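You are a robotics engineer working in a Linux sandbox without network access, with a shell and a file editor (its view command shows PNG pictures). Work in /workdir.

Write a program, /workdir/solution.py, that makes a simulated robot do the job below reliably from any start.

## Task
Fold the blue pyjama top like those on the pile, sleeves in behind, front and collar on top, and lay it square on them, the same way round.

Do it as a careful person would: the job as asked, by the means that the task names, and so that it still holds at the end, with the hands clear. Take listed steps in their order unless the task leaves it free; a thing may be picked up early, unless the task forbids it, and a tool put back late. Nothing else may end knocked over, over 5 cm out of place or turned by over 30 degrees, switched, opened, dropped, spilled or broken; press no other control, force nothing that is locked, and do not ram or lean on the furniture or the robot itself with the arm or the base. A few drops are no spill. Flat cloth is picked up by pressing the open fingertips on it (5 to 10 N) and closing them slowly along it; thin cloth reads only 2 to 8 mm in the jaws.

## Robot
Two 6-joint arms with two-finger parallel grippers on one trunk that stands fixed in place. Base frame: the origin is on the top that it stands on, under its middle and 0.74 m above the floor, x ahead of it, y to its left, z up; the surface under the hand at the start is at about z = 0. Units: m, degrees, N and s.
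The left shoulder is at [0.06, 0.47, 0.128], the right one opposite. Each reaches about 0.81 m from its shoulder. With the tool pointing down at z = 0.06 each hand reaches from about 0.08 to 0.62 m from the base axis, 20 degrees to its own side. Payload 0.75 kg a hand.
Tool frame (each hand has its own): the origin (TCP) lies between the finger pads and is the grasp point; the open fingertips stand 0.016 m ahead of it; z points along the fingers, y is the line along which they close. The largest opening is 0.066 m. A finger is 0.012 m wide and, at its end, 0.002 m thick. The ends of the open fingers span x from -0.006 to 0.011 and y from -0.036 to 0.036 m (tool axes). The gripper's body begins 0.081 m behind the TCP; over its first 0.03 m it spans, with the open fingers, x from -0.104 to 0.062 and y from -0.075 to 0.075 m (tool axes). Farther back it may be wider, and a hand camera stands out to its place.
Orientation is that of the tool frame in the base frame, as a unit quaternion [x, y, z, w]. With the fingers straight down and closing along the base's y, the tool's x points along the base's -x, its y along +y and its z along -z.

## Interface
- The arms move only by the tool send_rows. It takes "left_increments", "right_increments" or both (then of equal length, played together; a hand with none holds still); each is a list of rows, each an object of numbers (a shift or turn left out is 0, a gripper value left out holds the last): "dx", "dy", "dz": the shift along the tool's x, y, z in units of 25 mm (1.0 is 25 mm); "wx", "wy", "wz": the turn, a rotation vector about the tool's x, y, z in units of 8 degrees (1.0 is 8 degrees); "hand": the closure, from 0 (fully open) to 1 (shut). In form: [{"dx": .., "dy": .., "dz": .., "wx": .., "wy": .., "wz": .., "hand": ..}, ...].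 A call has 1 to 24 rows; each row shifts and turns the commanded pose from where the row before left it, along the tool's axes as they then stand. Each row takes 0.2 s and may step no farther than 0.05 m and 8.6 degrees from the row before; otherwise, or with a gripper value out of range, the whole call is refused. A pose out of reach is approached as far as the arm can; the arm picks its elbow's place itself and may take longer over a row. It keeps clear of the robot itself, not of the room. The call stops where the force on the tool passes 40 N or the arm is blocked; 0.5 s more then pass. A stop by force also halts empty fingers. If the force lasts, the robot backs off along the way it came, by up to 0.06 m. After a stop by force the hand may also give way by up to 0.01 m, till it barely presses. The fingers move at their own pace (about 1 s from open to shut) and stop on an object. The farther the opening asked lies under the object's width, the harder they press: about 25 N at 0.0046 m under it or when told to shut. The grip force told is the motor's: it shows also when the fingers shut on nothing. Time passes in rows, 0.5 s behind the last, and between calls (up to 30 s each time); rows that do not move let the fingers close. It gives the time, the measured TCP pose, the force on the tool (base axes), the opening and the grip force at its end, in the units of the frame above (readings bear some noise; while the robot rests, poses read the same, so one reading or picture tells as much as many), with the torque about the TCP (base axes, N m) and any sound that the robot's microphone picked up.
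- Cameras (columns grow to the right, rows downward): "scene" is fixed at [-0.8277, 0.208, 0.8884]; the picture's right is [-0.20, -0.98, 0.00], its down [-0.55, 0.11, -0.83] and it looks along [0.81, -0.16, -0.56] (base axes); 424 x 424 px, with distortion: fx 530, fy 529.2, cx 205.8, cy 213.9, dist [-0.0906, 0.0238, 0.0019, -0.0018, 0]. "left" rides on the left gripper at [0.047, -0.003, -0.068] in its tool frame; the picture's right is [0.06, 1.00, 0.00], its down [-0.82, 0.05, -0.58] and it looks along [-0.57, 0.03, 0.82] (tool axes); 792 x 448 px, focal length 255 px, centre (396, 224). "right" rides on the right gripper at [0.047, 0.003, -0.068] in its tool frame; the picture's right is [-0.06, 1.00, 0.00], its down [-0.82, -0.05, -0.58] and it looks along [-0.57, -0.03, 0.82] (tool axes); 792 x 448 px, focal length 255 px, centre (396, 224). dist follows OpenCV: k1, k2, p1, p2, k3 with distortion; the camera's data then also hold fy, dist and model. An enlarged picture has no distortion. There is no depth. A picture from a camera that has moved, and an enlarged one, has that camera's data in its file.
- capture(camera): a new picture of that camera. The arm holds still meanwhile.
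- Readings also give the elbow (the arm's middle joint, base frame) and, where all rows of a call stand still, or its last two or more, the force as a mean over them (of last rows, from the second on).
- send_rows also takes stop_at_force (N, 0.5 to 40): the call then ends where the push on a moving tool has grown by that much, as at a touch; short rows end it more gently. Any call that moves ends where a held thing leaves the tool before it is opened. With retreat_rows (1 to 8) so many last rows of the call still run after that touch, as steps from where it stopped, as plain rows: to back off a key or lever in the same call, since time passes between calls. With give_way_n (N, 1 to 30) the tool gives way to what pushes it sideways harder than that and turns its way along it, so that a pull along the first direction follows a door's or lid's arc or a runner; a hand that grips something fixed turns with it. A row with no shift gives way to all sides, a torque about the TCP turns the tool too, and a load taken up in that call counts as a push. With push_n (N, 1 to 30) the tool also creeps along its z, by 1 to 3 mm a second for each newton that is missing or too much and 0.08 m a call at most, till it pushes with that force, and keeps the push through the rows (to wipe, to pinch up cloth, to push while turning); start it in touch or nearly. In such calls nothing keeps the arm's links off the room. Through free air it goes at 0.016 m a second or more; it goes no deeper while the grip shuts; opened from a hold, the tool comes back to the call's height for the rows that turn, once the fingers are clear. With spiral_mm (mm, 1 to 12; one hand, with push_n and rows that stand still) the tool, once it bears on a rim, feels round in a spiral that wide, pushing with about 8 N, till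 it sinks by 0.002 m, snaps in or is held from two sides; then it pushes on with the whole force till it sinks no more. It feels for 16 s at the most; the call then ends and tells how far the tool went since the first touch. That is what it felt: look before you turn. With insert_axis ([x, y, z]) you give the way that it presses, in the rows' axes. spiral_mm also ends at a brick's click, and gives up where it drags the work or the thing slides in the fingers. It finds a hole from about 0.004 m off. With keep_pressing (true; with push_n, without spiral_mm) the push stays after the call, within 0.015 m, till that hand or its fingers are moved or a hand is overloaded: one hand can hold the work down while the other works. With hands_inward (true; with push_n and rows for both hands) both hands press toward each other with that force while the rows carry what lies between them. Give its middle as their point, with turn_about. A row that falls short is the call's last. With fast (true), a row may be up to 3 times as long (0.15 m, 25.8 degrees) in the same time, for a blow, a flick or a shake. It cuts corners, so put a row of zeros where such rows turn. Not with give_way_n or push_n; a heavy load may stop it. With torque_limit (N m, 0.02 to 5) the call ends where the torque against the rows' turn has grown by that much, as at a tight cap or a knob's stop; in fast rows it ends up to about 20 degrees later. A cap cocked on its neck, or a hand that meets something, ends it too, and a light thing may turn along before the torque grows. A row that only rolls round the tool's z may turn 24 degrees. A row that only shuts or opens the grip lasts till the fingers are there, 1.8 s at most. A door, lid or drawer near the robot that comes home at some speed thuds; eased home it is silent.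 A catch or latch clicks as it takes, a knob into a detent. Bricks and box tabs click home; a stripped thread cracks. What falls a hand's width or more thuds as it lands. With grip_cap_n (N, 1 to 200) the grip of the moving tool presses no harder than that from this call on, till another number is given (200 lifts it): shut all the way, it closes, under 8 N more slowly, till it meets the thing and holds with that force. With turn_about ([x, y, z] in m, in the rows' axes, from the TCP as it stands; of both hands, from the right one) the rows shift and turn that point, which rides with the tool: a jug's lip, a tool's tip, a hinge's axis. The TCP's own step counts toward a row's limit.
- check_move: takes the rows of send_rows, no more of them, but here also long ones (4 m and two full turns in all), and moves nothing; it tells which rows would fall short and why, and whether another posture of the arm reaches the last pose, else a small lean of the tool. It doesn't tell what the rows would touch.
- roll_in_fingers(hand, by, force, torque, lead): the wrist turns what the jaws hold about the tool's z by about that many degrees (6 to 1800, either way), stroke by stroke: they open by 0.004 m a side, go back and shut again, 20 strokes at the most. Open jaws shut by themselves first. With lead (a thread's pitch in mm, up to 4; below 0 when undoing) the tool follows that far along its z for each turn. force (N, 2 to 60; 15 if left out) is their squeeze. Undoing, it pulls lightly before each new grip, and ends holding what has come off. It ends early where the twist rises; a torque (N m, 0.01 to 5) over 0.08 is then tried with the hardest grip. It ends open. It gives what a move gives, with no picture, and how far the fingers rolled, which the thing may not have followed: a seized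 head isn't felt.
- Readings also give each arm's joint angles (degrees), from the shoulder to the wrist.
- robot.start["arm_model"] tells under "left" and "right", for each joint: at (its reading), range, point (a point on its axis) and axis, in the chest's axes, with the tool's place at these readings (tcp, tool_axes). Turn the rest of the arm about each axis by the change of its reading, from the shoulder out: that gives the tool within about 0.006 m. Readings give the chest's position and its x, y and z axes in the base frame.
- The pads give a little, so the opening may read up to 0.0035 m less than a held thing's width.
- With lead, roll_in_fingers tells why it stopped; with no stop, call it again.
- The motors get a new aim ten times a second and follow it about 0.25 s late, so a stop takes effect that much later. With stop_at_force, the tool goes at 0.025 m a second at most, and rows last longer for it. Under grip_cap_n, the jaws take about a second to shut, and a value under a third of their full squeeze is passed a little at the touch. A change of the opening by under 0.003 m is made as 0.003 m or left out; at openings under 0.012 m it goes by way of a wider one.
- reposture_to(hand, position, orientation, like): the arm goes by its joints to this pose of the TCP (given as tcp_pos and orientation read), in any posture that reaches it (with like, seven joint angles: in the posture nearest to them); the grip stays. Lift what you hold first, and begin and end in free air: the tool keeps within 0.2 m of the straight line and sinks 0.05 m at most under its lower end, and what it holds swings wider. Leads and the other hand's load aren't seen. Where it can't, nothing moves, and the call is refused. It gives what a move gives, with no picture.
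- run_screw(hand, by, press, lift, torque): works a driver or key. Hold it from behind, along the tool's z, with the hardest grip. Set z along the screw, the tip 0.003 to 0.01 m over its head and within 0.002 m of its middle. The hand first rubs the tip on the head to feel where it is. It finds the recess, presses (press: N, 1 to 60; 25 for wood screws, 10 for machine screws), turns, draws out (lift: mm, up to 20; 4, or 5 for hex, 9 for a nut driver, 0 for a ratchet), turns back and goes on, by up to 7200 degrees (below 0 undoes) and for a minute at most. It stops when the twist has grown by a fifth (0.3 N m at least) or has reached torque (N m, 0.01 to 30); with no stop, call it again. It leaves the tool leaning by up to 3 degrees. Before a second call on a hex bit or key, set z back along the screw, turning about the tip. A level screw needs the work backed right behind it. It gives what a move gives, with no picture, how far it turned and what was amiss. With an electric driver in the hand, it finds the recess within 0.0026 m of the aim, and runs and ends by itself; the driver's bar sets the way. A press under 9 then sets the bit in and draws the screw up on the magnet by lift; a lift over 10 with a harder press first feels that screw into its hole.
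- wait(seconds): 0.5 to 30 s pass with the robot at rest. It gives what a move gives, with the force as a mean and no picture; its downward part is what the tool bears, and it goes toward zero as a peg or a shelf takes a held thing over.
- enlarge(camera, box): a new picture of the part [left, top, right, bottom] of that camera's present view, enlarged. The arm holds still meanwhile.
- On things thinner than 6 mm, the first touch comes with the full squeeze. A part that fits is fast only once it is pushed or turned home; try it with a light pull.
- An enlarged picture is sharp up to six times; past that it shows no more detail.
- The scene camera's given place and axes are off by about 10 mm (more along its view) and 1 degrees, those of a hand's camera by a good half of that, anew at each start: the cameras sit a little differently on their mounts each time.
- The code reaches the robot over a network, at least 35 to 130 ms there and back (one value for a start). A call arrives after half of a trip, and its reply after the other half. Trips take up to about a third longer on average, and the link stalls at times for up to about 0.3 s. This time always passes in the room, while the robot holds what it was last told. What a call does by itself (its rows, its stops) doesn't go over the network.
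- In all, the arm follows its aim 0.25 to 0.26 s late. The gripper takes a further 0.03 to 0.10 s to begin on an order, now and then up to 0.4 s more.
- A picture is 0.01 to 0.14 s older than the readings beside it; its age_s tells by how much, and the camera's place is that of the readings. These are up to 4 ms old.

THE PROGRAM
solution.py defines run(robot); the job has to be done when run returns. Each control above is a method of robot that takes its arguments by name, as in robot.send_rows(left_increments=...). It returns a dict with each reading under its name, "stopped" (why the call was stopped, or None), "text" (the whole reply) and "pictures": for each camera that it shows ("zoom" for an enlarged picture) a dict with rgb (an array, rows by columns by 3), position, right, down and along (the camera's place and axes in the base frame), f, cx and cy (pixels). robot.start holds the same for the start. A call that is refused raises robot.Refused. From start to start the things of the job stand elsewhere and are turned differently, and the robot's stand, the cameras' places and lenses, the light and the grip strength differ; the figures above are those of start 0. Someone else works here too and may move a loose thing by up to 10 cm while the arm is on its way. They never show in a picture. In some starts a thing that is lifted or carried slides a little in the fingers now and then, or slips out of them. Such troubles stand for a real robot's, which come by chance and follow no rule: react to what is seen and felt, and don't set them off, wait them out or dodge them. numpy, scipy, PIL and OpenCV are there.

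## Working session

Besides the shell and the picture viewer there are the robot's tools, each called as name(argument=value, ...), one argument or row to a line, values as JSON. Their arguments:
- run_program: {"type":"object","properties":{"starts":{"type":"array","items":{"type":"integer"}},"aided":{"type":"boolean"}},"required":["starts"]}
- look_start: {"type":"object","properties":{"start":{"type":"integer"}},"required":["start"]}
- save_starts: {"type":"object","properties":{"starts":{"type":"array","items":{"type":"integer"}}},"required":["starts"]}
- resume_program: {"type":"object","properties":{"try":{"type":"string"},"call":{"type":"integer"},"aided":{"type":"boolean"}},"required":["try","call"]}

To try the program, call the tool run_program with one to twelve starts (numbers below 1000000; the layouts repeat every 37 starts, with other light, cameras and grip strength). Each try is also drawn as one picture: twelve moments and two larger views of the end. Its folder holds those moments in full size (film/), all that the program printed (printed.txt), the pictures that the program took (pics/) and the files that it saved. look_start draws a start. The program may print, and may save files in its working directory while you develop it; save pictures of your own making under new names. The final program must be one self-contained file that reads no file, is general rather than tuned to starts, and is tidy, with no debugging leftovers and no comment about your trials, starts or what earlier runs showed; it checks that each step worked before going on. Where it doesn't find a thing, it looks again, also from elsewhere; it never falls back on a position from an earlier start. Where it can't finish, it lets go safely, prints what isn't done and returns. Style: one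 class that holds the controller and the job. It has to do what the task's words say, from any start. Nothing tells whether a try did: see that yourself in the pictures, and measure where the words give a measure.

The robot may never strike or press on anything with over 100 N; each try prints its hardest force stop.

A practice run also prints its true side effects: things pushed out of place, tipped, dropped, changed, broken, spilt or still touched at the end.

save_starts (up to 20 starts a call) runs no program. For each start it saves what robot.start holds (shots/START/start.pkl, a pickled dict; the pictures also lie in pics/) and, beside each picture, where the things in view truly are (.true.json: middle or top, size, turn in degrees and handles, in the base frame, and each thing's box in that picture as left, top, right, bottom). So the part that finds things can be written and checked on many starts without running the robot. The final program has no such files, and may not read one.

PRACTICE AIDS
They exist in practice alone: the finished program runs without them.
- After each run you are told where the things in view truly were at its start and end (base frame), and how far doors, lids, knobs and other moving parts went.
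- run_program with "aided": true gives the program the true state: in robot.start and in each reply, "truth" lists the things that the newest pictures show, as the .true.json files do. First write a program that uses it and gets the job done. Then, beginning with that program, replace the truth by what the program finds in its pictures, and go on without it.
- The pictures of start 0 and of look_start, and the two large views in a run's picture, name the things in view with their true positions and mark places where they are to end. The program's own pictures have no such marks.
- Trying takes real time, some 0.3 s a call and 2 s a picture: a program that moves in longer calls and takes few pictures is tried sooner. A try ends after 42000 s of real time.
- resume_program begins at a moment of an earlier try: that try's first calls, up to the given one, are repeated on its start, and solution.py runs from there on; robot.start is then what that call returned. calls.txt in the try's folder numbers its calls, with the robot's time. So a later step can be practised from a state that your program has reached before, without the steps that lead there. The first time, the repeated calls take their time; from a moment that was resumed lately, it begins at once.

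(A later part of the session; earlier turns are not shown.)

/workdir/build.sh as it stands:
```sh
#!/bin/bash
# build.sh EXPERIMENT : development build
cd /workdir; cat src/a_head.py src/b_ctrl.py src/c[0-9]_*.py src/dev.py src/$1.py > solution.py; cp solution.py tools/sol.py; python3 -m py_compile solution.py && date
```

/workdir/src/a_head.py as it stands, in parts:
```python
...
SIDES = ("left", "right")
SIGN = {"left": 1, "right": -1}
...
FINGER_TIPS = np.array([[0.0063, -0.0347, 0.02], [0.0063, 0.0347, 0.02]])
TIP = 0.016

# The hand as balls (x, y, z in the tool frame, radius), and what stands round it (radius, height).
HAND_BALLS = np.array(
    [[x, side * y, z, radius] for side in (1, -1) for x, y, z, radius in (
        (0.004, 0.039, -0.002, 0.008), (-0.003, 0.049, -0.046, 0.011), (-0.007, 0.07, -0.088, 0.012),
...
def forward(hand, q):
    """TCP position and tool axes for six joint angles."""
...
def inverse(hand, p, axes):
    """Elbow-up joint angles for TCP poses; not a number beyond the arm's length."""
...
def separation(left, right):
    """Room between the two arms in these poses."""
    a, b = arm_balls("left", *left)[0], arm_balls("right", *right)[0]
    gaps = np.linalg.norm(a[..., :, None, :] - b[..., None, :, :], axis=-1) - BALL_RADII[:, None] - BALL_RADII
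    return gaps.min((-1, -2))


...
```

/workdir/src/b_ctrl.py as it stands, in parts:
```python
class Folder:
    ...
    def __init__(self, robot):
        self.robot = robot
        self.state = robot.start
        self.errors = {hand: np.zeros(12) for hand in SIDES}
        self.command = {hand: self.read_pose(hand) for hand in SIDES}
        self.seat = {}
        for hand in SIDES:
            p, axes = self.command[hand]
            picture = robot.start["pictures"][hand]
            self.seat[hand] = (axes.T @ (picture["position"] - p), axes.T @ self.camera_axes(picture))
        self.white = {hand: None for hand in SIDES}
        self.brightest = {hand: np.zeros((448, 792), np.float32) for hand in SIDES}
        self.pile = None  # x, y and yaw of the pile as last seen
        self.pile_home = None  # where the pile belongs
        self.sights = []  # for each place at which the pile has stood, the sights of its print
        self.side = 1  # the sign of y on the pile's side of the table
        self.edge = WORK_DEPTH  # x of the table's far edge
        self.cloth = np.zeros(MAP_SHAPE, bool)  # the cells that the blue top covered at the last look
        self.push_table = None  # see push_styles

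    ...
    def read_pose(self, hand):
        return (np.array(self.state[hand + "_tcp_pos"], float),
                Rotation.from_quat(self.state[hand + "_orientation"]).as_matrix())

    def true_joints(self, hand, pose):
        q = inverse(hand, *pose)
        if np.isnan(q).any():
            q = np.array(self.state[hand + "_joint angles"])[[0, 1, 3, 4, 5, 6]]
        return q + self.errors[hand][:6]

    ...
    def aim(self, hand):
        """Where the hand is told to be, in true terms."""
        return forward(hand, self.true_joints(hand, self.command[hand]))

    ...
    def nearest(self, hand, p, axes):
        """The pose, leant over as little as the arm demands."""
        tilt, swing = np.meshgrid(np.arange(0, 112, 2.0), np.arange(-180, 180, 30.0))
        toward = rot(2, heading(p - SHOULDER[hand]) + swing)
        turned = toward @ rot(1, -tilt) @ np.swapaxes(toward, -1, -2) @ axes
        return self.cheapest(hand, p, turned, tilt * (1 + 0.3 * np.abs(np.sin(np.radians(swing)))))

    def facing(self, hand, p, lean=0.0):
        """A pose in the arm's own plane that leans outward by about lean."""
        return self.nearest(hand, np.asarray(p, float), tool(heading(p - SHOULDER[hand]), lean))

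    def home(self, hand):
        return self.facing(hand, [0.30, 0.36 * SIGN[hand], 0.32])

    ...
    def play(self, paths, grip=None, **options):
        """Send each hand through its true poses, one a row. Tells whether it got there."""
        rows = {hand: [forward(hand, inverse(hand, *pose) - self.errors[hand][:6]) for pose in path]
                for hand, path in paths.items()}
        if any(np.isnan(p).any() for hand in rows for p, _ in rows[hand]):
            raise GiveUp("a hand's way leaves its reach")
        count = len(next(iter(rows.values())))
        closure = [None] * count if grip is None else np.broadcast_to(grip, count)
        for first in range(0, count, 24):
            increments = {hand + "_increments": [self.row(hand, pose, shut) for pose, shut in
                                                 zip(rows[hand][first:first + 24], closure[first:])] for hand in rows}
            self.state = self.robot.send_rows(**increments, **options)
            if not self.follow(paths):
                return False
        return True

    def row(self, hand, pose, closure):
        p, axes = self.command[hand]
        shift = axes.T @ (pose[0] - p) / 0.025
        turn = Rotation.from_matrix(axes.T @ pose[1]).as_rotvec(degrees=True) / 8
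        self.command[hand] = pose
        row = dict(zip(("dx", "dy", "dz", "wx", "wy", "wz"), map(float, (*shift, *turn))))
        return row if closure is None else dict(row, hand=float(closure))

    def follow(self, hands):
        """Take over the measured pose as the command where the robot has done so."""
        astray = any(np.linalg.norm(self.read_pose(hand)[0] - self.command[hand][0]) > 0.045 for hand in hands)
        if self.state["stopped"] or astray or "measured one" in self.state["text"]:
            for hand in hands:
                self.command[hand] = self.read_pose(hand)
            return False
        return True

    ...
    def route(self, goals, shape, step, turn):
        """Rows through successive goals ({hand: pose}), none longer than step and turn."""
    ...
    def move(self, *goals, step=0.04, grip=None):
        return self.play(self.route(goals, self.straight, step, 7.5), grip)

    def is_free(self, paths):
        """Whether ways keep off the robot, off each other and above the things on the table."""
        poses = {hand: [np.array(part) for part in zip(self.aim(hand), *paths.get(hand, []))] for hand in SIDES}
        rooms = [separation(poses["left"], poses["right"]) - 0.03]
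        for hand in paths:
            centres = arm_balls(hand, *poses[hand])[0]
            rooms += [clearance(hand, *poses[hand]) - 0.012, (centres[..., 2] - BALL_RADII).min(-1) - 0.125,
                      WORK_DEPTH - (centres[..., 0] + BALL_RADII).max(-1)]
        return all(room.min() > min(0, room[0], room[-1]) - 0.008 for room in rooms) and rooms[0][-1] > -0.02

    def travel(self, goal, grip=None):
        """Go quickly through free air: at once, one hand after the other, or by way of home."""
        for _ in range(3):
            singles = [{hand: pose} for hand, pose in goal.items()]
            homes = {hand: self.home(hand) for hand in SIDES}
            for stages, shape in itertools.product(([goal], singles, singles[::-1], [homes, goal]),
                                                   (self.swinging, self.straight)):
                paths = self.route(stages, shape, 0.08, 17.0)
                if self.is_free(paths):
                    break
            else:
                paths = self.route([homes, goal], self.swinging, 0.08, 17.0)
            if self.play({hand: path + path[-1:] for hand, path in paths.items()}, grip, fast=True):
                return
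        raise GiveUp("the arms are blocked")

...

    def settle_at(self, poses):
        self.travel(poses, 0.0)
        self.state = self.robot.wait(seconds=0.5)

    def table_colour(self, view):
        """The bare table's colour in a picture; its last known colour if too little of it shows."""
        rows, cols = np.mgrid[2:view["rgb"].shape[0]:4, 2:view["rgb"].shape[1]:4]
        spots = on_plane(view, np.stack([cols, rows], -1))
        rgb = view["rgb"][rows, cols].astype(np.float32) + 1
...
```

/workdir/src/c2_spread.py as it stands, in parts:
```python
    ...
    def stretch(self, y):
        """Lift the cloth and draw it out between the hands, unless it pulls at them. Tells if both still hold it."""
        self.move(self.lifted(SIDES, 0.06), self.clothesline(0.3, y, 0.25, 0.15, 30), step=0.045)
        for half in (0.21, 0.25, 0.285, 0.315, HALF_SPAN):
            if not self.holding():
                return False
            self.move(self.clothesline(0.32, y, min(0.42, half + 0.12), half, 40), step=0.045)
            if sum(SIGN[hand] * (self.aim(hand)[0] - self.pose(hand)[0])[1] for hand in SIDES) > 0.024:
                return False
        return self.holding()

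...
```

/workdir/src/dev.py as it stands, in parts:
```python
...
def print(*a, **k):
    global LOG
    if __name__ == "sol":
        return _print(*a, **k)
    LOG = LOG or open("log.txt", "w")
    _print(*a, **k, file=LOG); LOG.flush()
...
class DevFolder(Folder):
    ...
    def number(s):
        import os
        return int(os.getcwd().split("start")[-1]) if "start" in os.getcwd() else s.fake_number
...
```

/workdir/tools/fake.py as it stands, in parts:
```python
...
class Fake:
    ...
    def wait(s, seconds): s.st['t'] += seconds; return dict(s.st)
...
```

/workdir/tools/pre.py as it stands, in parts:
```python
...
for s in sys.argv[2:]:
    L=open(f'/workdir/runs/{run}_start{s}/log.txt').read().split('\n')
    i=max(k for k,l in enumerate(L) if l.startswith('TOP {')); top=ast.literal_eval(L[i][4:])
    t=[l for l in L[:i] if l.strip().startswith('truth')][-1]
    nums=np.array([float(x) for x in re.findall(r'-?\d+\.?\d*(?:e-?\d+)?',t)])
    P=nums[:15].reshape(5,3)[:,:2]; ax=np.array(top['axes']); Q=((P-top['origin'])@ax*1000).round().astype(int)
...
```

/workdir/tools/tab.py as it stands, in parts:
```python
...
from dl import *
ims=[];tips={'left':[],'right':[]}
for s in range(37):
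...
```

View /workdir/v/out.png

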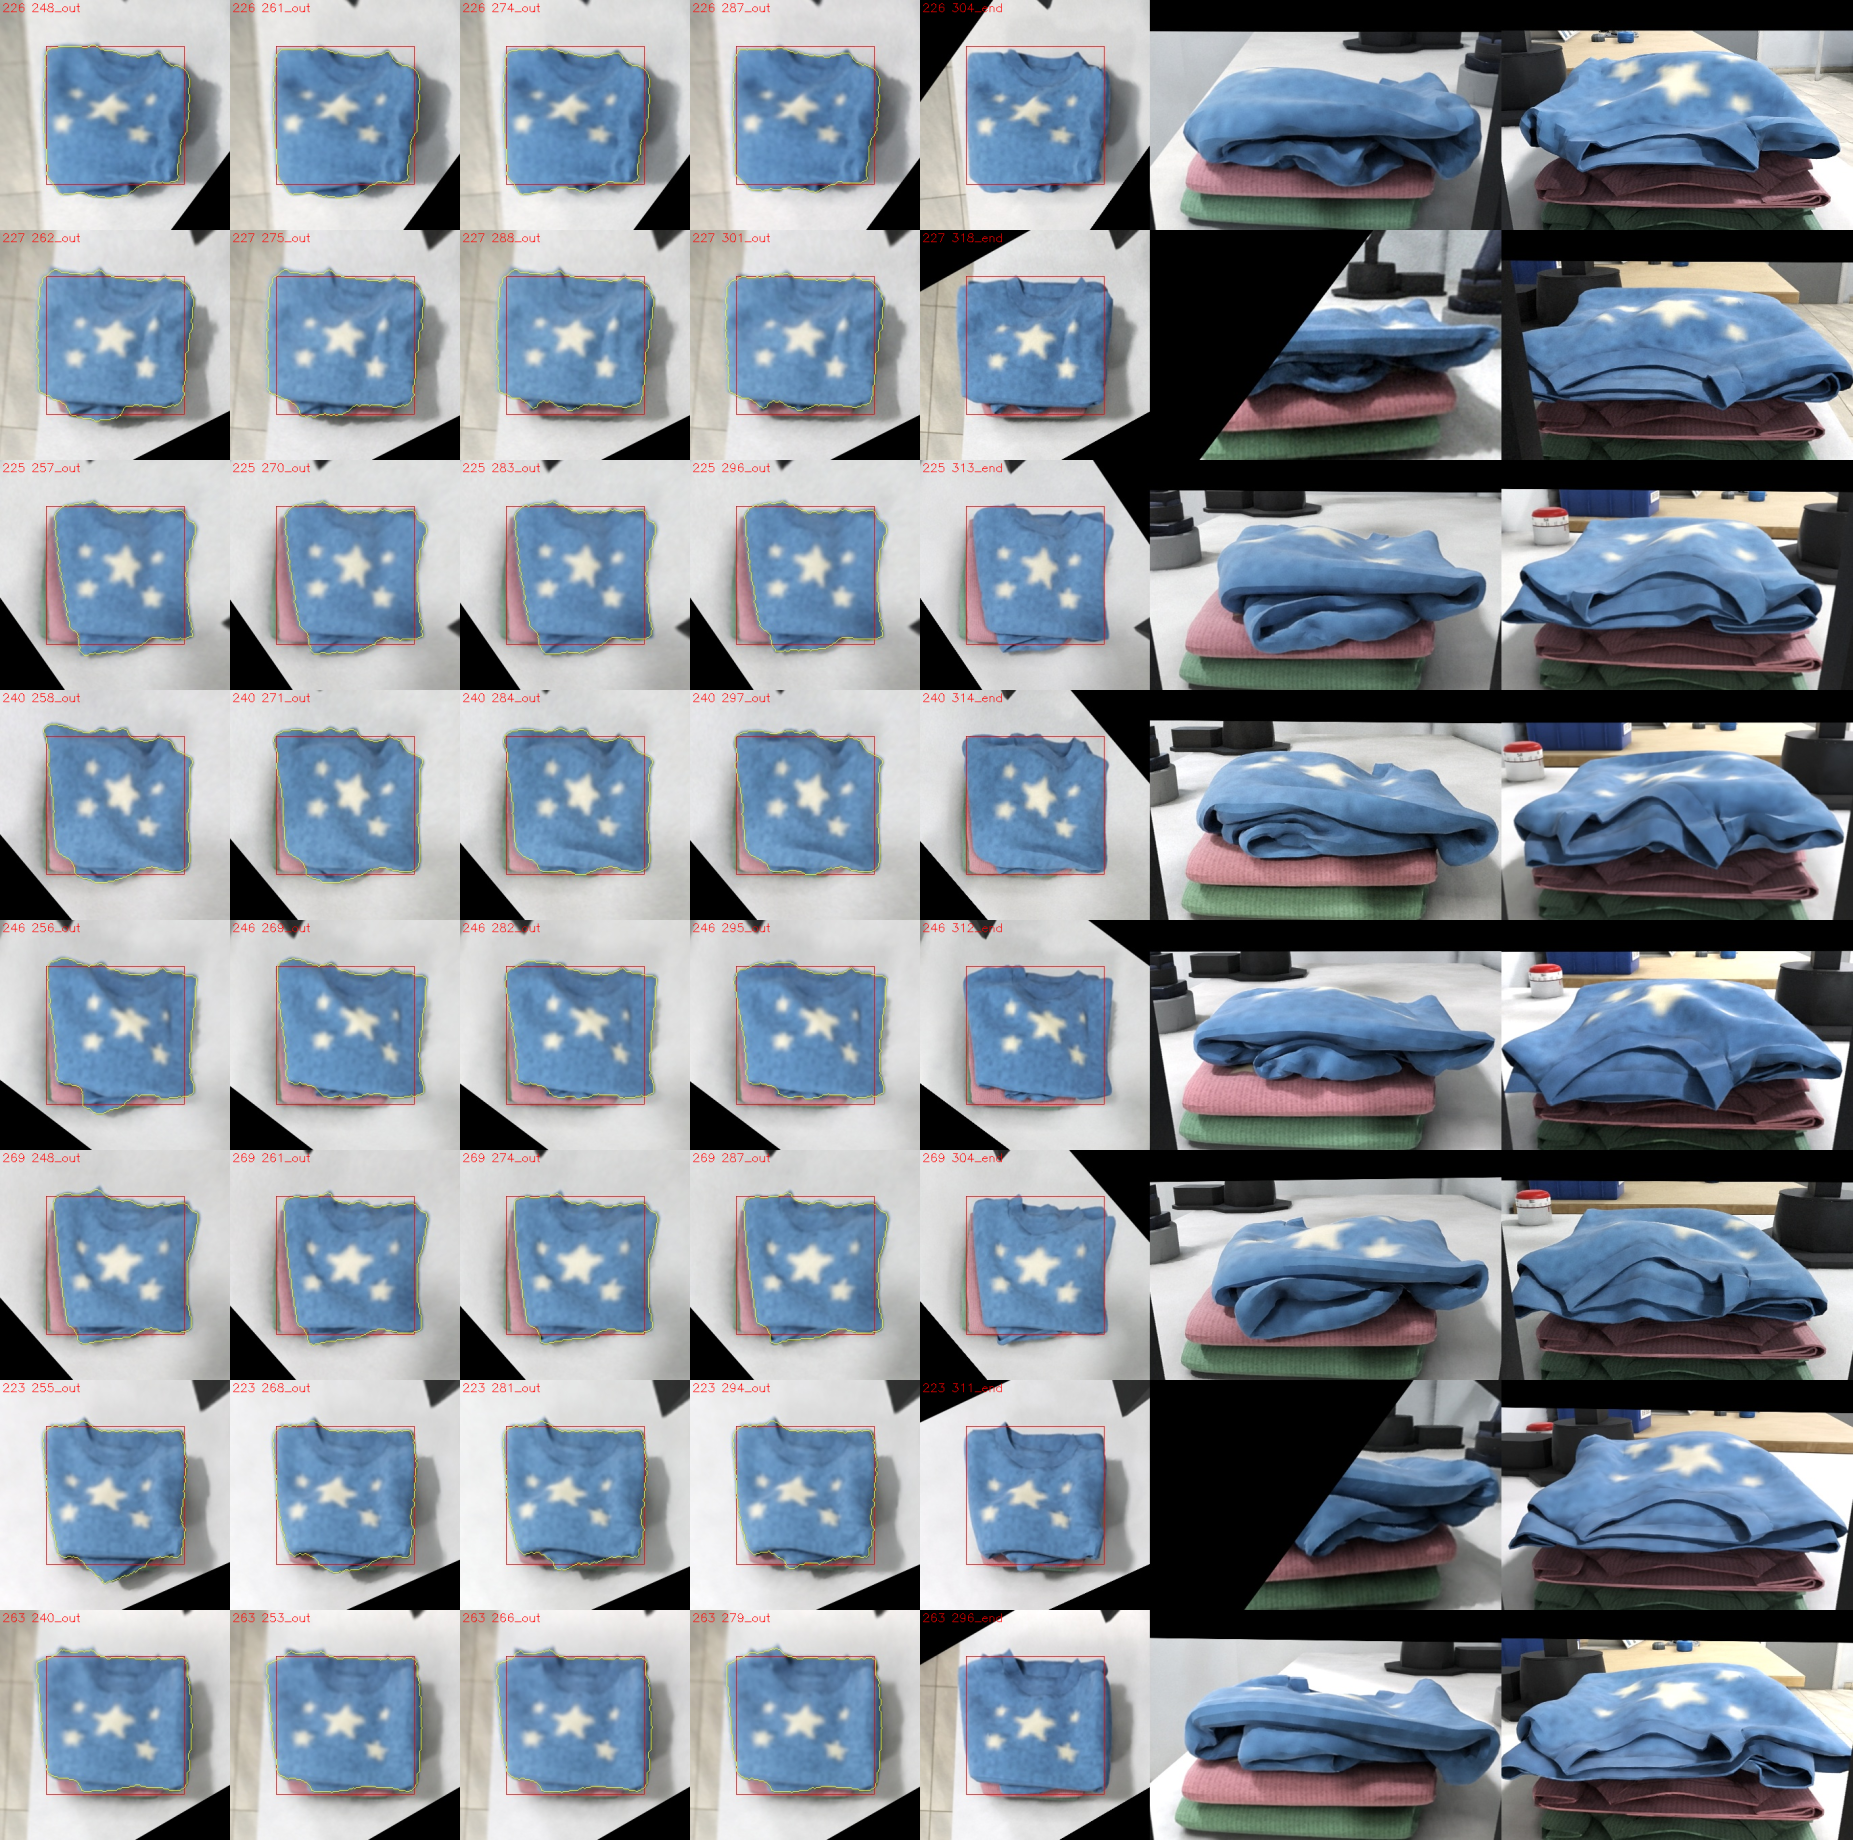

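```bash
cd /workdir && cat > tools/pre2.py <<'EOF'
"""pre2.py RUN starts: truth in the top's frame at every TOP line"""
import sys,re,ast,glob,numpy as np
run=sys.argv[1]
for s in sys.argv[2:] or [d.split('start')[-1] for d in sorted(glob.glob(f'/workdir/runs/{run}_start*'))]:
    L=open(f'/workdir/runs/{run}_start{s}/log.txt').read().split('\n'); out=[]
    for i,l in enumerate(L):
        if l.startswith('TOP {'):
            top=ast.literal_eval(l[4:]); t=[l for l in L[:i] if l.strip().startswith('truth')][-1]
            nums=np.array([float(x) for x in re.findall(r'-?\d+\.?\d*(?:e-?\d+)?',t)])
            P=nums[:15].reshape(5,3)[2:,:2]; ax=np.array(top['axes']); Q=((P-top['origin'])@ax*1000).round().astype(int)
            out.append(f"len {top['length']:.3f} star {top['star']:.3f} {Q.tolist()}")
        elif l.startswith('TOP None'): out.append('None')
        elif 'press #' in l and out: out.append(l.split(None,2)[2].replace("'left': ","").replace("'right': ",""))
    print(s,'B' if int(s)%37 in (0,3,6,10,12,16,18,19,23,24,34,35) else 'A',' | '.join(out))
EOF
python3 tools/pre2.py 025; python3 tools/pre2.py 024; grep -B6 -A6 "other arm" runs/025_start232/log.txt | cut -c1-300; grep -B3 -A3 "stop" runs/025_start255/log.txt | cut -c1-300
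```

```text
223 A len 0.236 star 0.062 [[128, -161], [132, 161], [169, 1]] | 31 {4.3, 5.5} | len 0.204 star 0.092 [[135, -159], [156, 158], [186, -2]] | 45 {4.5, 3.8}
225 B len 0.230 star 0.061 [[124, -162], [134, 157], [168, -6]] | 31 {0.0, 2.4} | 34 {1.9} | len 0.198 star 0.089 [[137, -159], [134, 154], [177, -4]] | 45 {3.8, 6.2}
226 A len 0.236 star 0.062 [[126, -159], [135, 159], [168, 0]] | 31 {3.0, 0.8} | 34 {6.7} | len 0.204 star 0.091 [[141, -154], [156, 156], [177, -2]] | 45 {7.0, 6.2}
227 A len 0.236 star 0.064 [[139, -154], [147, 162], [181, 3]] | 31 {7.5, 6.7} | len 0.202 star 0.091 [[152, -154], [168, 162], [203, -1]] | 45 {6.4, 3.8}
231 A len 0.222 star 0.068 [[135, -159], [146, 161], [176, 2]] | 31 {3.5, 2.1} | len 0.206 star 0.089 [[147, -158], [150, 155], [189, 2]] | 45 {6.2, 6.9}
232 B len 0.236 star 0.061 [[131, -164], [133, 157], [172, -2]] | 31 {2.3, 2.1} | len 0.200 star 0.090 [[137, -154], [158, 157], [180, -6]] | 45 {5.5, 4.8}
238 B len 0.232 star 0.062 [[128, -163], [134, 161], [172, -1]] | 31 {4.8, 3.0} | len 0.196 star 0.088 [[137, -158], [156, 154], [189, -5]] | 45 {3.0, 5.6}
240 B len 0.230 star 0.062 [[133, -166], [137, 156], [175, -6]] | 31 {0.0, 3.5} | 34 {2.0} | len 0.200 star 0.084 [[141, -161], [149, 156], [189, -4]] | 45 {4.1, 5.2}
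246 B len 0.236 star 0.063 [[130, -168], [132, 154], [170, -6]] | 31 {5.5, 4.0} | len 0.204 star 0.088 [[149, -160], [152, 151], [191, -9]] | 45 {4.0, 4.5}
255 A len 0.232 star 0.064 [[123, -160], [126, 163], [165, -2]] | 31 {6.9, 3.5} | len 0.200 star 0.090 [[127, -163], [143, 157], [180, -1]] | 45 {6.9, 3.7}
263 A len 0.232 star 0.060 [[123, -159], [132, 160], [167, -1]] | 31 {3.5, 3.8} | len 0.200 star 0.086 [[134, -153], [157, 155], [188, -5]] | 45 {5.0, 4.6}
269 B len 0.236 star 0.061 [[130, -162], [129, 158], [170, 0]] | 31 {4.5, 3.5} | len 0.204 star 0.090 [[147, -156], [152, 159], [193, -2]] | 45 {5.8, 6.7}
223 A len 0.236 star 0.064 [[128, -162], [136, 159], [170, 0]] | 31 {3.1, 2.9} | len 0.200 star 0.092 [[139, -158], [155, 151], [188, 0]] | 45 {6.4, 7.1}
225 B len 0.232 star 0.061 [[125, -163], [133, 158], [169, -5]] | 31 {0.0, 2.4} | 34 {2.4} | len 0.198 star 0.083 [[132, -154], [129, 145], [165, -2]] | 45 {4.1, 6.2}
226 A len 0.234 star 0.064 [[128, -159], [134, 163], [169, 3]] | 31 {4.3, 1.9} | len 0.200 star 0.091 [[139, -159], [149, 156], [181, 0]] | 45 {7.0, 3.8}
227 A len 0.236 star 0.064 [[140, -155], [145, 163], [182, 3]] | 31 {6.4, 4.9} | len 0.204 star 0.089 [[152, -157], [159, 164], [206, 2]] | 45 {6.4, 4.1}
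231 A len 0.228 star 0.063 [[132, -158], [139, 160], [173, 3]] | 31 {5.5, 7.4} | len 0.194 star 0.090 [[139, -157], [158, 146], [191, 3]] | 45 {5.9, 2.9}
232 B len 0.234 star 0.062 [[131, -164], [134, 157], [173, -3]] | 31 {5.3, 3.8} | len 0.200 star 0.089 [[147, -154], [158, 156], [195, -4]] | 45 {5.0, 6.3}
238 B len 0.232 star 0.062 [[129, -163], [134, 160], [171, -1]] | 31 {6.7, 2.9} | len 0.200 star 0.090 [[147, -156], [159, 154], [193, -5]] | 45 {5.4, 5.6}
255 A len 0.214 star 0.056 [[113, -161], [120, 156], [158, -4]] | 31 {4.5, 0.0} | 34 {0.4} | 38 {1.8} | len 0.202 star 0.091 [[135, -163], [113, 146], [169, -13]] | 45 {6.8, 6.6}
260 A len 0.236 star 0.062 [[128, -164], [137, 157], [172, -2]] | 31 {2.0, 2.0} | len 0.200 star 0.091 [[133, -158], [136, 149], [177, -6]] | 45 {7.4, 6.2}
262 B len 0.234 star 0.060 [[125, -166], [135, 157], [170, -6]] | 31 {0.0, 2.9} | 34 {2.2} | len 0.200 star 0.089 [[143, -159], [156, 152], [192, -7]] | 45 {6.1, 4.5}
263 A len 0.234 star 0.061 [[124, -161], [129, 161], [168, 1]] | 31 {3.5, 3.8} | len 0.196 star 0.090 [[137, -159], [154, 155], [187, 0]] | 45 {5.0, 4.5}
264 A len 0.234 star 0.063 [[136, -154], [143, 164], [180, 2]] | 31 {4.8, 2.0} | len 0.204 star 0.091 [[151, -154], [163, 160], [201, -2]] | 45 {3.6, 5.6}
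      truth [[0.361, 0.519, 0.358], [0.325, -0.226, 0.402], [0.334, 0.004, 0.242], [0.345, 0.326, 0.262]] [0.331, 0.17, 0.212] 0.436 [[0.342, 0.511, 0.359], [0.322, -0.231, 0.409], [0.359, -0.228, 0.415], [0.369, 0.517, 0.357]]
[L] #195 t=201.3 wall=758 | l [0.306 0.435 0.346] e[ 3. -0.  4.] F[6.4, -1.8, 4.9] g65.5 | r [ 0.303 -0.085  0.364] e[ 0. -1.  7.] F[-5.4, -8.3, -8.5] g65.7
      truth [[0.278, 0.446, 0.004], [0.259, -0.093, 0.02], [0.393, 0.002, 0.003], [0.378, 0.323, 0.004]] [0.426, 0.166, 0.006] 0.067 [[0.226, -0.094, 0.004], [0.495, 0.04, 0.003], [0.472, 0.305, 0.002], [0.264, 0.453, 0.004]]
TOP {'origin': [0.254, 0.159], 'axes': [[0.999, -0.053], [0.053, 0.999]], 'length': 0.236, 'star': 0.061}
      press #199 31 {'left': 2.3, 'right': 2.1}
[pinch True] #199 t=209.3 wall=843 | l [0.387 0.253 0.02 ] e[4. 1. 9.] F[-1.5, -0.5, 8.2] g2.3 | r [0.396 0.079 0.023] e[ 4.  2. 10.] F[-8.0, -12.1, 6.1] g2.1
   #203 send_rows ['fast']: stopped in row 3 (right hand): the force on the tool passed its limit at 40 N (the readings are from after the stop) (hand on the other arm); the commanded pose is now the measured one
   !! #204 separation 0.002 clearance 0.228
[A] #211 t=221.0 wall=940 | l [0.313 0.435 0.334] e[10.  0. -7.] F[5.5, -1.8, 4.3] g65.9 | r [ 0.302 -0.083  0.356] e[-0.  0. -1.] F[-6.1, -8.7, -7.3] g65.9
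      truth [[0.282, 0.444, 0.01], [0.297, -0.063, 0.02], [0.44, 0.02, 0.003], [0.433, 0.331, 0.004]] [0.47, 0.171, 0.006] 0.061 [[0.26, 0.435, 0.007], [0.264, -0.057, 0.004], [0.377, -0.077, 0.002], [0.467, 0.314, 0.002]]
TOP {'origin': [0.29, 0.161], 'axes': [[0.996, -0.089], [0.089, 0.996]], 'length': 0.2, 'star': 0.09}
spot [ 0.263 -0.218  1.167] [ 0.269 -0.214  2.   ]
      carry l [0.464 0.076 0.08 ] lean   0/  3 cant   5 q [  43.   44.   49.    3.   83. -132.] r [0.317 0.062 0.08 ] lean  35/ 35 cant  -0 q [ 75.  42.  59. -35.  69.  80.]
misses [0.07 0.03 0.09 0.08 0.08 0.06 0.03 0.03 0.04 0.04 0.02 0.05 0.02] pile [   0.228    0.205 -175.624] true [   0.234    0.201 -176.   ] home [ 0.059  0.243 92.558] [12, 13]
[heap] #191 t=205.2 wall=256 | l [0.205 0.177 0.333] e[ 1. -8. -8.] F[3.7, -6.9, 6.5] g66.0 | r [ 0.201 -0.228  0.343] e[-1. -3.  1.] F[-2.3, -5.5, -4.0] g66.0
      truth [[0.104, -0.216, 0.004], [0.122, -0.007, 0.002], [0.152, -0.114, 0.001], [0.165, -0.129, 0.001]] [0.079, -0.086, 0.002] 0.103 [[0.228, -0.155, 0.032], [0.136, -0.005, 0.035], [0.062, -0.079, 0.01], [0.15, -0.25, 0.011]]
   #195 send_rows ['push_n']: stopped in row 8 (right hand): the force on the tool passed its limit at 50 N (the readings are from after the stop); the commanded pose is now the measured one
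      press #195 66 {'left': 8.3, 'right': 3.0}
[pinch True] #195 t=213.6 wall=394 | l [ 0.115 -0.015  0.023] e[0. 0. 0.] F[1.7, 0.1, 3.7] g8.3 | r [ 0.144 -0.238  0.018] e[0. 0. 0.] F[-3.8, -2.8, 5.2] g3.0
[stretch True] #201 t=221.4 wall=620 | l [0.323 0.228 0.415] e[ 3. -4. -5.] F[4.2, -6.8, 5.1] g7.2 | r [ 0.317 -0.461  0.417] e[-3.  1. -3.] F[-2.7, 2.6, -6.6] g2.7
```

```bash
cd /workdir && ls runs/025_start232 | head -60; sed -n '195,215p' runs/025_start232/calls.txt | cut -c1-400; cat tools/fake.py | head -80
```

```text
calls.txt
film
film.png
k083_63.0.pkl
k173_166.7.pkl
k195_201.3.pkl
k211_221.0.pkl
k234_264.9.pkl
k254_285.2.pkl
k267_299.4.pkl
k280_313.2.pkl
k293_327.2.pkl
log.txt
m083_heap.png
m173_heap.png
m195_L.png
m211_A.png
pics
printed.txt
s083_heap.jpg
s173_heap.jpg
s195_L.jpg
s211_A.jpg
s223_z0.jpg
s225_z1.jpg
s227_z2.jpg
s229_z3.jpg
s231_z4.jpg
s251_end.jpg
s254_out.jpg
s267_out.jpg
s280_out.jpg
s293_out.jpg
s310_end.jpg
solution.py
v251.pkl
v310.pkl
195 201.6 s capture
196 203.4 s send_rows
197 204.6 s send_rows
198 205.3 s send_rows
199 209.3 s send_rows
200 211.6 s send_rows
201 213.0 s send_rows
202 214.2 s send_rows
203 215.3 s send_rows
204 217.1 s send_rows
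205 218.2 s wait
206 218.2 s capture
207 218.4 s capture
208 219.9 s send_rows
209 221.0 s wait
210 221.1 s capture
211 221.3 s capture
212 223.7 s send_rows
213 224.8 s wait
214 224.8 s capture
215 224.9 s enlarge
"""Kinematics-only stand-in, to catch reach errors and typos before a real try."""
import sys, pickle, json, glob, os, importlib, numpy as np
sys.path.insert(0, '/workdir/tools')
import sol
from scipy.spatial.transform import Rotation
class Fake:
    class Refused(Exception): pass
    def __init__(s, k):
        s.start = pickle.load(open(f'/workdir/shots/{k}/start.pkl', 'rb')); T = {}
        for f in glob.glob(f'/workdir/shots/{k}/pics/*.true.json'):
            for t in json.load(open(f))['things']: T[t['name']] = t
        s.start['truth'] = list(T.values()); s.st = dict(s.start); s.st['text'] = ''; s.st['stopped'] = None; s.st['t'] = 0
        s.p = {h: (np.array(s.st[h + '_tcp_pos']), Rotation.from_quat(s.st[h + '_orientation']).as_matrix()) for h in sol.SIDES}; s.warn = set()
    def send_rows(s, fast=False, **kw):
        n = max(len(kw.get(h + '_increments', [])) for h in sol.SIDES); assert 0 < n <= 24
        for i in range(n):
            for h in sol.SIDES:
                if h + '_increments' not in kw: continue
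                r = kw[h + '_increments'][i]; p, R = s.p[h]
                d = np.array([r['dx'], r['dy'], r['dz']]) * .025; w = np.array([r['wx'], r['wy'], r['wz']]) * 8
                assert np.linalg.norm(d) <= .05 * (3 if fast else 1) and np.linalg.norm(w) <= 8.6 * (3 if fast else 1), (h, d, w)
                s.p[h] = (p + R @ d, R @ Rotation.from_rotvec(w, degrees=True).as_matrix())
                q = sol.inverse(h, *s.p[h])
                if np.isnan(q).any() or (q < sol.JOINT_MIN - 8).any() or (q > sol.JOINT_MAX + 5).any(): s.warn.add(f'{h} limit t={s.st["t"]:.0f} {s.p[h][0].round(2)} {None if q is None else q.round()}')
                if 'hand' in r: s.st[h + '_finger_gap'] = max(0.004, .066 * (1 - r['hand']))
        s.st['t'] += .2 * n + .6
        for h in sol.SIDES:
            s.st[h + '_tcp_pos'] = s.p[h][0]; s.st[h + '_orientation'] = Rotation.from_matrix(s.p[h][1]).as_quat()
        return dict(s.st)
    def wait(s, seconds): s.st['t'] += seconds; return dict(s.st)
    def capture(s, camera): return dict(s.st, pictures=s.start['pictures'])
    def enlarge(s, camera, box): return dict(s.st, pictures=dict(zoom=s.start['pictures'][camera]))
```

```bash
cd /workdir && cp -r src src_025 && cat > src/e19.py <<'EOF'
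REC = []
def experiment(f):
    play = DevFolder.play
    def logged(s, paths, grip=None, **o):
        before = {h: (inverse(h, *s.command[h]), inverse(h, *s.read_pose(h))) for h in paths}
        r = play(s, paths, grip, **o)
        for h in paths:
            REC.append((h, np.array([before[h][0]] + [inverse(h, *p) - s.errors[h][:6] for p in paths[h]]), before[h][1], inverse(h, *s.read_pose(h)), bool(o.get("fast")), np.array(s.state[h + "_joint angles"])))
        return r
    DevFolder.play = logged
    rng = np.random.default_rng(f.number())
    f.travel({h: f.home(h) for h in SIDES})
    for k in range(24):
        goal = {h: f.facing(h, rng.uniform([0.2, 0.16, 0.2], [0.42, 0.5, 0.45]) * [1, SIGN[h], 1], rng.uniform(0, 40)) for h in SIDES}
        if k % 2: f.travel(goal)
        else: f.move(goal, step=0.022)
        for j in range(2):
            d = rng.normal(0, 0.015, 3)
            f.move({h: f.nearest(h, f.aim(h)[0] + d, f.aim(h)[1]) for h in SIDES}, step=0.022)
    pickle.dump(REC, open("rec.pkl", "wb"))
EOF
./build.sh e19
```

```text
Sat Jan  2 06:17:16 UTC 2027
```

run_program(
  starts=[226,232,269,231],
  aided=true,
)

```text
start 226: the program ran to its end; ended at 104 s after 73 calls; force stops 0; side effects: none; picture: runs/026_start226/film.png
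truly, at the start (base frame, m): blue pyjama top middle [0.194, -0.155, 0.028], its own corners (two of the hem, then the upper outer ends) [[0.165, -0.246, 0.004], [0.163, -0.036, 0.002], [0.203, -0.14, 0.001], [0.217, -0.154, 0.001]], the middle of its top edge [0.127, -0.119, 0.002], 15% lying open; folded pink pyjama top middle [0.132, 0.214, 0.039], turned 82.0 degrees; folded green pyjama top middle [0.122, 0.203, 0.013], turned 79.0 degrees
truly, at the end (base frame, m): blue pyjama top middle [0.194, -0.155, 0.028], its own corners (two of the hem, then the upper outer ends) [[0.165, -0.246, 0.004], [0.163, -0.036, 0.002], [0.203, -0.14, 0.001], [0.217, -0.154, 0.001]], the middle of its top edge [0.127, -0.119, 0.002], 15% lying open

start 232: the program ran to its end; ended at 95 s after 73 calls; force stops 0; side effects: none; picture: runs/026_start232/film.png
truly, at the start (base frame, m): blue pyjama top middle [0.174, 0.05, 0.028], its own corners (two of the hem, then the upper outer ends) [[0.204, 0.141, 0.004], [0.205, -0.069, 0.002], [0.165, 0.035, 0.001], [0.151, 0.049, 0.001]], the middle of its top edge [0.241, 0.014, 0.002], 16% lying open; dial middle [0.548, -0.64, 0.048], turned to 0.0 degrees (shut 0.0, open 355.0); kitchen timer middle [0.548, -0.64, 0.017], turned -105.0 degrees; folded pink pyjama top middle [0.206, -0.266, 0.039], turned -61.0 degrees; folded green pyjama top middle [0.199, -0.246, 0.013], turned -64.0 degrees
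truly, at the end (base frame, m): blue pyjama top middle [0.174, 0.05, 0.028], its own corners (two of the hem, then the upper outer ends) [[0.204, 0.141, 0.004], [0.205, -0.069, 0.002], [0.165, 0.035, 0.001], [0.151, 0.049, 0.001]], the middle of its top edge [0.241, 0.014, 0.002], 16% lying open; folded pink pyjama top middle [0.206, -0.266, 0.039], turned -61.0 degrees; folded green pyjama top middle [0.199, -0.246, 0.013], turned -64.0 degrees
truly, parts that move: dial turns from 0 (shut) to 355 (open) degrees: 0 at the start, 0 to 0 on the way, 0 at the end

start 269: the program ran to its end; ended at 95 s after 73 calls; force stops 0; side effects: none; picture: runs/026_start269/film.png
truly, at the start (base frame, m): blue pyjama top middle [0.174, 0.05, 0.028], its own corners (two of the hem, then the upper outer ends) [[0.204, 0.141, 0.004], [0.205, -0.069, 0.002], [0.165, 0.035, 0.001], [0.151, 0.049, 0.001]], the middle of its top edge [0.241, 0.014, 0.002], 16% lying open; dial middle [0.548, -0.64, 0.048], turned to 0.0 degrees (shut 0.0, open 355.0); kitchen timer middle [0.548, -0.64, 0.017], turned -105.0 degrees; folded pink pyjama top middle [0.206, -0.266, 0.039], turned -61.0 degrees; folded green pyjama top middle [0.199, -0.246, 0.013], turned -64.0 degrees
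truly, at the end (base frame, m): blue pyjama top middle [0.174, 0.05, 0.028], its own corners (two of the hem, then the upper outer ends) [[0.204, 0.141, 0.004], [0.205, -0.069, 0.002], [0.165, 0.035, 0.001], [0.151, 0.049, 0.001]], the middle of its top edge [0.241, 0.014, 0.002], 16% lying open; folded pink pyjama top middle [0.206, -0.266, 0.039], turned -61.0 degrees; folded green pyjama top middle [0.199, -0.246, 0.013], turned -64.0 degrees; dial middle [0.548, -0.64, 0.048], turned to 0.0 degrees (shut 0.0, open 355.0)
truly, parts that move: dial turns from 0 (shut) to 355 (open) degrees: 0 at the start, 0 to 0 on the way, 0 at the end

start 231: the program ran to its end; ended at 95 s after 73 calls; force stops 0; side effects: none; picture: runs/026_start231/film.png
truly, at the start (base frame, m): blue pyjama top middle [0.273, -0.069, 0.028], its own corners (two of the hem, then the upper outer ends) [[0.263, -0.164, 0.004], [0.219, 0.041, 0.002], [0.279, -0.053, 0.001], [0.296, -0.063, 0.001]], the middle of its top edge [0.2, -0.048, 0.002], 16% lying open; folded pink pyjama top middle [0.197, 0.237, 0.039], turned 111.0 degrees; folded green pyjama top middle [0.208, 0.217, 0.013], turned 108.0 degrees
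truly, at the end (base frame, m): blue pyjama top middle [0.273, -0.069, 0.028], its own corners (two of the hem, then the upper outer ends) [[0.263, -0.164, 0.004], [0.219, 0.041, 0.002], [0.279, -0.053, 0.001], [0.296, -0.063, 0.001]], the middle of its top edge [0.2, -0.048, 0.002], 16% lying open; folded pink pyjama top middle [0.197, 0.237, 0.039], turned 111.0 degrees; folded green pyjama top middle [0.208, 0.217, 0.013], turned 108.0 degrees
```

```bash
cd /workdir && cat > tools/t13.py <<'EOF'
import pickle,sys,numpy as np
sys.path.insert(0,'/workdir/tools'); import sol
np.set_printoptions(precision=2,suppress=True,linewidth=200)
for s in (226,232,269,231):
    R=pickle.load(open(f'/workdir/runs/026_start{s}/rec.pkl','rb'))
    for h in sol.SIDES:
        r=[x for x in R if x[0]==h]
        E=np.array([x[1][-1]-x[3] for x in r]); D=np.array([x[1][-1]-x[2] for x in r]); Mv=np.array([x[3]-x[2] for x in r]); fast=np.array([x[4] for x in r])
        out=[]
        for j in range(6):
            up=(Mv[:,j]>1)&~fast; dn=(Mv[:,j]<-1)&~fast
            out.append(f"{np.mean(E[up,j]):5.2f}±{np.std(E[up,j]):.2f}/{np.mean(E[dn,j]):5.2f}±{np.std(E[dn,j]):.2f}")
        print(s,h[0],' '.join(out))
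        P=np.array([sol.forward(h,x[1][-1])[0]-sol.forward(h,x[3])[0] for x in r])*1000
        print('      rms mm',np.sqrt((P**2).mean(0)),'mean',P.mean(0))
r=[x for x in R if x[0]=='left']
for x in r[:24]: print(x[4],x[3].round(),'moved',x[3]-x[2],'err',x[1][-1]-x[3])
EOF
python3 tools/t13.py
```

```text
226 l  0.28±1.45/-0.22±1.14  0.45±0.25/-0.60±0.41  0.47±0.20/-0.62±0.30  0.38±0.72/-0.02±0.99 -0.04±0.39/-0.69±0.38  0.19±0.88/-0.20±0.80
      rms mm [2.23 2.11 3.28] mean [ 0.26 -0.25  1.64]
226 r  0.12±0.30/-0.13±0.67  0.52±0.23/-0.59±0.68  0.36±0.30/-0.91±0.24  0.08±0.62/ 0.12±0.46  0.55±0.27/-0.23±0.23  0.07±0.33/-0.03±0.55
      rms mm [2.36 2.11 3.72] mean [-0.15  0.07  1.99]
232 l -0.02±0.42/-0.30±0.69  0.68±0.23/-0.79±0.67  0.52±0.18/-0.60±0.27  0.12±0.65/ 0.19±0.43  0.20±0.19/-0.35±0.14 -0.09±0.46/-0.29±0.53
      rms mm [3.24 2.02 3.58] mean [0.01 0.4  0.53]
232 r -0.96±2.02/-0.65±0.42  0.67±0.21/-0.78±0.34  0.30±0.20/-0.81±0.31  0.79±0.49/ 1.11±1.56  0.16±0.40/-0.29±0.17 -0.61±1.33/-0.52±0.43
      rms mm [2.75 2.52 4.03] mean [ 0.49 -0.64  1.54]
269 l -0.31±0.41/-0.52±0.73  0.64±0.32/-0.79±0.43  0.36±0.33/-0.84±0.40  0.69±0.69/ 0.71±0.30  0.40±0.28/-0.14±0.34 -0.11±0.31/-0.34±0.70
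      rms mm [3.45 2.32 4.41] mean [-0.83  0.65  2.41]
269 r -0.52±0.83/-0.76±1.18  0.75±0.44/-0.90±0.66  0.61±0.45/-0.60±0.47  0.63±0.97/ 0.56±0.58  0.07±0.31/-0.51±0.36 -0.40±0.81/-0.35±1.00
      rms mm [3.98 2.89 4.12] mean [ 1.31 -0.49  0.99]
231 l  0.01±0.42/-0.19±0.54  0.69±0.22/-0.80±0.52  0.32±0.27/-0.77±0.34  0.06±0.45/ 0.19±0.43  0.41±0.12/-0.42±0.27  0.02±0.49/-0.21±0.43
      rms mm [2.53 1.85 3.41] mean [ 0.38 -0.32  1.73]
231 r  0.75±0.44/ 0.37±0.37  0.61±0.31/-0.72±0.44  0.49±0.27/-0.58±0.56 -0.49±0.41/-0.61±0.45  0.07±0.34/-0.40±0.23  0.59±0.34/ 0.23±0.31
      rms mm [2.5  2.22 2.67] mean [0.24 1.51 0.4 ]
True [ 25. -16.  89.  -0. 107.   1.] moved [25.19  3.83 -4.14 -0.14 -0.09  0.78] err [-0.66  0.34 -0.03  0.26 -0.25 -0.61]
False [  4. -29. 117.  -1.  76.   0.] moved [-21.63 -12.59  27.97  -0.25 -30.59  -0.48] err [-0.58 -0.85  0.38  0.51 -0.59 -0.13]
False [  9. -30. 116.  -2.  79.   6.] moved [ 5.14 -1.38 -0.83 -1.43  2.44  5.79] err [-0.23 -0.99 -0.61  0.37  0.38 -0.36]
False [  3. -33. 125.  -0.  72.   1.] moved [-5.37 -3.48  9.51  1.73 -6.74 -5.34] err [-0.67 -0.64  0.22  0.3  -0.17 -0.91]
True [ 19. -22. 112.  -1.  56.   1.] moved [ 15.13  11.01 -13.41  -0.4  -15.71   0.25] err [-0.41  0.74 -0.71  0.61 -0.51 -0.82]
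False [ 15. -26. 116.   2.  57.  -3.] moved [-3.55 -3.92  3.58  2.38  0.48 -4.24] err [-0.52 -0.97  0.25  0.69  0.17 -0.93]
False [  7. -26. 116.   7.  57. -13.] moved [-7.54 -0.13  0.81  5.14 -0.33 -9.1 ] err [-0.37 -0.28  0.33  0.57 -0.31 -0.79]
False [ 27. -21.  98.  -0.  86.  -0.] moved [ 20.     5.47 -18.89  -7.07  29.55  12.36] err [ 0.12  0.62 -0.65  0.16  0.26  0.17]
False [ 26. -21. 101.   0.  84.  -2.] moved [-1.93  0.05  3.3   0.38 -2.6  -1.88] err [-0.22 -0.35  0.46  0.46 -0.63 -0.2 ]
False [ 26. -20.  97.   0.  85.  -1.] moved [ 0.72  1.13 -3.46  0.03  1.7   0.59] err [ 0.27  0.68 -0.99  0.07  0.41  0.42]
True [ 12. -26. 108.  -0.  67.   0.] moved [-13.94  -5.84  10.12  -0.35 -18.29   1.52] err [-0.22 -1.21  0.19  0.11 -0.21 -0.06]
False [ 13. -22. 100.  -0.  69.   1.] moved [ 0.3   3.79 -7.42 -0.25  2.31  0.51] err [ 0.05  0.38 -0.74  0.03  0.44  0.03]
False [ 10. -22. 103.   1.  68.  -2.] moved [-2.21  0.03  2.66  1.27 -1.62 -2.45] err [-0.26 -1.    0.25  0.22 -0.23 -0.21]
False [ 14. -49. 138.  -0.  63.   1.] moved [  3.96 -27.53  35.01  -1.22  -4.9    2.56] err [-0.31 -0.39 -0.01  0.31  0.13 -0.68]
False [ 20. -50. 138.  -3.  63.   7.] moved [ 5.59 -0.28  0.01 -3.13  0.09  6.4 ] err [ 0.03 -0.34 -0.01  0.21  0.41 -0.44]
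False [ 25. -50. 138.  -6.  62.  13.] moved [ 5.41 -0.04  0.52 -2.99 -0.5   6.12] err [-0.3   0.68 -0.16  0.42 -0.03 -0.76]
True [24. -8. 84. -0. 96.  0.] moved [ -1.21  41.53 -54.43   6.06  33.65 -13.07] err [-0.17  0.46 -0.87  0.37  0.44 -0.13]
False [20. -8. 85.  0. 95. -3.] moved [-3.73 -0.07  0.95  0.63 -1.02 -3.62] err [-0.27  0.25  0.31  0.29 -0.38 -0.26]
False [19. -8. 88.  0. 92. -4.] moved [-0.95 -0.    2.79  0.14 -2.79 -0.95] err [-0.29  0.3   0.41  0.29 -0.52 -0.3 ]
False [54. -6. 68. -1. 94.  0.] moved [ 34.19   1.97 -19.82  -1.11   2.23   4.71] err [-0.35  0.66 -0.9   0.71  0.16 -0.27]
False [51. -6. 65.  0. 97. -2.] moved [-2.28  0.05 -2.61  0.86  2.6  -2.18] err [-0.94  0.39 -0.76  1.03  0.29 -0.56]
False [ 53.  -2.  56.  -0. 102.  -1.] moved [ 1.37  4.65 -9.53 -0.38  4.67  1.07] err [-0.68  0.64 -0.93  0.74  0.39 -0.18]
True [ -2. -30. 111.   0.  99.   0.] moved [-54.97 -28.94  55.15   0.23  -2.61   1.26] err [-0.48 -0.35  0.22 -0.01 -0.37 -0.42]
False [-11. -31. 109.   0. 103.  -8.] moved [-8.86 -0.86 -2.3   0.28  3.44 -8.8 ] err [-0.04 -0.34 -0.92 -0.13  0.5   0.  ]
```

```bash
cd /workdir && python3 - <<'EOF'
import re
def sub(f, a, b, n=1):
    s = open(f).read(); assert s.count(a) >= 1, (f, a); open(f, 'w').write(s.replace(a, b) if n == 0 else s.replace(a, b, n))
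A, B, C1, C2, C3 = ('src/' + x for x in ('a_head.py', 'b_ctrl.py', 'c1_push.py', 'c2_spread.py', 'c3_fold.py'))
sub(A, "TIP = 0.016\n", "TIP = 0.016\n\n# By how many degrees friction makes each joint trail its command.\nFRICTION = np.array([0.2, 0.7, 0.58, 0.1, 0.3, 0.1])\n")
sub(B, "        self.seat = {}\n", "        self.lead = {hand: np.zeros(6) for hand in SIDES}  # how far the joints' commands run ahead of their aims\n        self.seat = {}\n")
sub(B, '''        """Where the hand is told to be, in true terms."""
        return forward(hand, self.true_joints(hand, self.command[hand]))''', '''        """Where the hand is meant to be, in true terms."""
        return forward(hand, self.true_joints(hand, self.command[hand]) - self.lead[hand])''')
sub(B, '''        rows = {hand: [forward(hand, inverse(hand, *pose) - self.errors[hand][:6]) for pose in path]
                for hand, path in paths.items()}
        if any(np.isnan(p).any() for hand in rows for p, _ in rows[hand]):
''', '''        rows = {hand: np.array([inverse(hand, *pose) for pose in path]) for hand, path in paths.items()}
        if any(np.isnan(q).any() for q in rows.values()):
''')
sub(B, '''[self.row(hand, pose, shut) for pose, shut in
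''', '''[self.row(hand, q, shut) for q, shut in
''')
sub(B, '''    def row(self, hand, pose, closure):
        p, axes = self.command[hand]
''', '''    def row(self, hand, q, closure):
        """The row that takes an arm to true joint angles, leading each joint by as much as it trails."""
        change = (2 * (q - inverse(hand, *self.aim(hand)))).clip(-FRICTION / 2, FRICTION / 2)
        self.lead[hand] = (self.lead[hand] + change).clip(-FRICTION, FRICTION)
        pose = forward(hand, q - self.errors[hand][:6] + self.lead[hand])
        p, axes = self.command[hand]
''')
sub(B, "                self.command[hand] = self.read_pose(hand)\n", "                self.command[hand], self.lead[hand] = self.read_pose(hand), np.zeros(6)\n")
sub(B, "self.straight, step, 7.5), grip)", "self.straight, step, 7.2), grip)")
sub(C2, "step=0.045", "step=0.042", 0)
sub(B, '''    def settle_at(self, poses):
        self.travel(poses, 0.0)
        self.state = self.robot.wait(seconds=0.5)
''', '''    def settle_at(self, poses):
        """Come to rest in free air, where the readings also show how the command has drifted."""
        self.travel(poses, 0.0)
        self.state = self.robot.wait(seconds=0.5)
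        for hand in poses:
            told, read = inverse(hand, *self.command[hand]), inverse(hand, *self.read_pose(hand))
            self.command[hand] = forward(hand, told + 0.25 * np.nan_to_num(read + self.lead[hand] - told))
''')
sub(B, '''    def is_free(self, paths):
        """Whether ways keep off the robot, off each other and above the things on the table."""
        poses = {hand: [np.array(part) for part in zip(self.aim(hand), *paths.get(hand, []))] for hand in SIDES}
''', '''    def stacked(self, paths):
        """Each hand's positions and axes along its way, from where it is now."""
        return {hand: [np.array(part) for part in zip(self.aim(hand), *paths.get(hand, []))] for hand in SIDES}

    def is_free(self, paths):
        """Whether ways keep off the robot, off each other and above the things on the table."""
        poses = self.stacked(paths)
''')
sub(B, '''        """Go quickly through free air: at once, one hand after the other, or by way of home."""
''', '''        """Go through free air: at once, one hand after the other, or by way of home; fast if the arms keep apart."""
''')
sub(B, '''                paths = self.route(stages, shape, 0.08, 17.0)
                if self.is_free(paths):
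                    break
            else:
                paths = self.route([homes, goal], self.swinging, 0.08, 17.0)
            if self.play({hand: path + path[-1:] for hand, path in paths.items()}, grip, fast=True):
                return
''', '''                if self.is_free(self.route(stages, shape, 0.04, 7.2)):
                    break
            fast = bool(separation(*self.stacked(self.route(stages, shape, 0.04, 7.2)).values()).min() > 0.06)
            paths = self.route(stages, shape, *((0.08, 17.0) if fast else (0.04, 7.2)))
            if self.play({hand: path + path[-1:] for hand, path in paths.items()}, grip, fast=fast):
                return
''')
sub(B, "(self.swinging, self.straight)):\n                if", "(self.swinging, self.straight)):\n                if")
EOF
grep -n "itertools.product((\[goal" -A8 src/b_ctrl.py
```

```text
214:            for stages, shape in itertools.product(([goal], singles, singles[::-1], [homes, goal]),
215-                                                   (self.swinging, self.straight)):
216-                if self.is_free(self.route(stages, shape, 0.04, 7.2)):
217-                    break
218-            fast = bool(separation(*self.stacked(self.route(stages, shape, 0.04, 7.2)).values()).min() > 0.06)
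219-            paths = self.route(stages, shape, *((0.08, 17.0) if fast else (0.04, 7.2)))
220-            if self.play({hand: path + path[-1:] for hand, path in paths.items()}, grip, fast=fast):
221-                return
222-        raise GiveUp("the arms are blocked")
```

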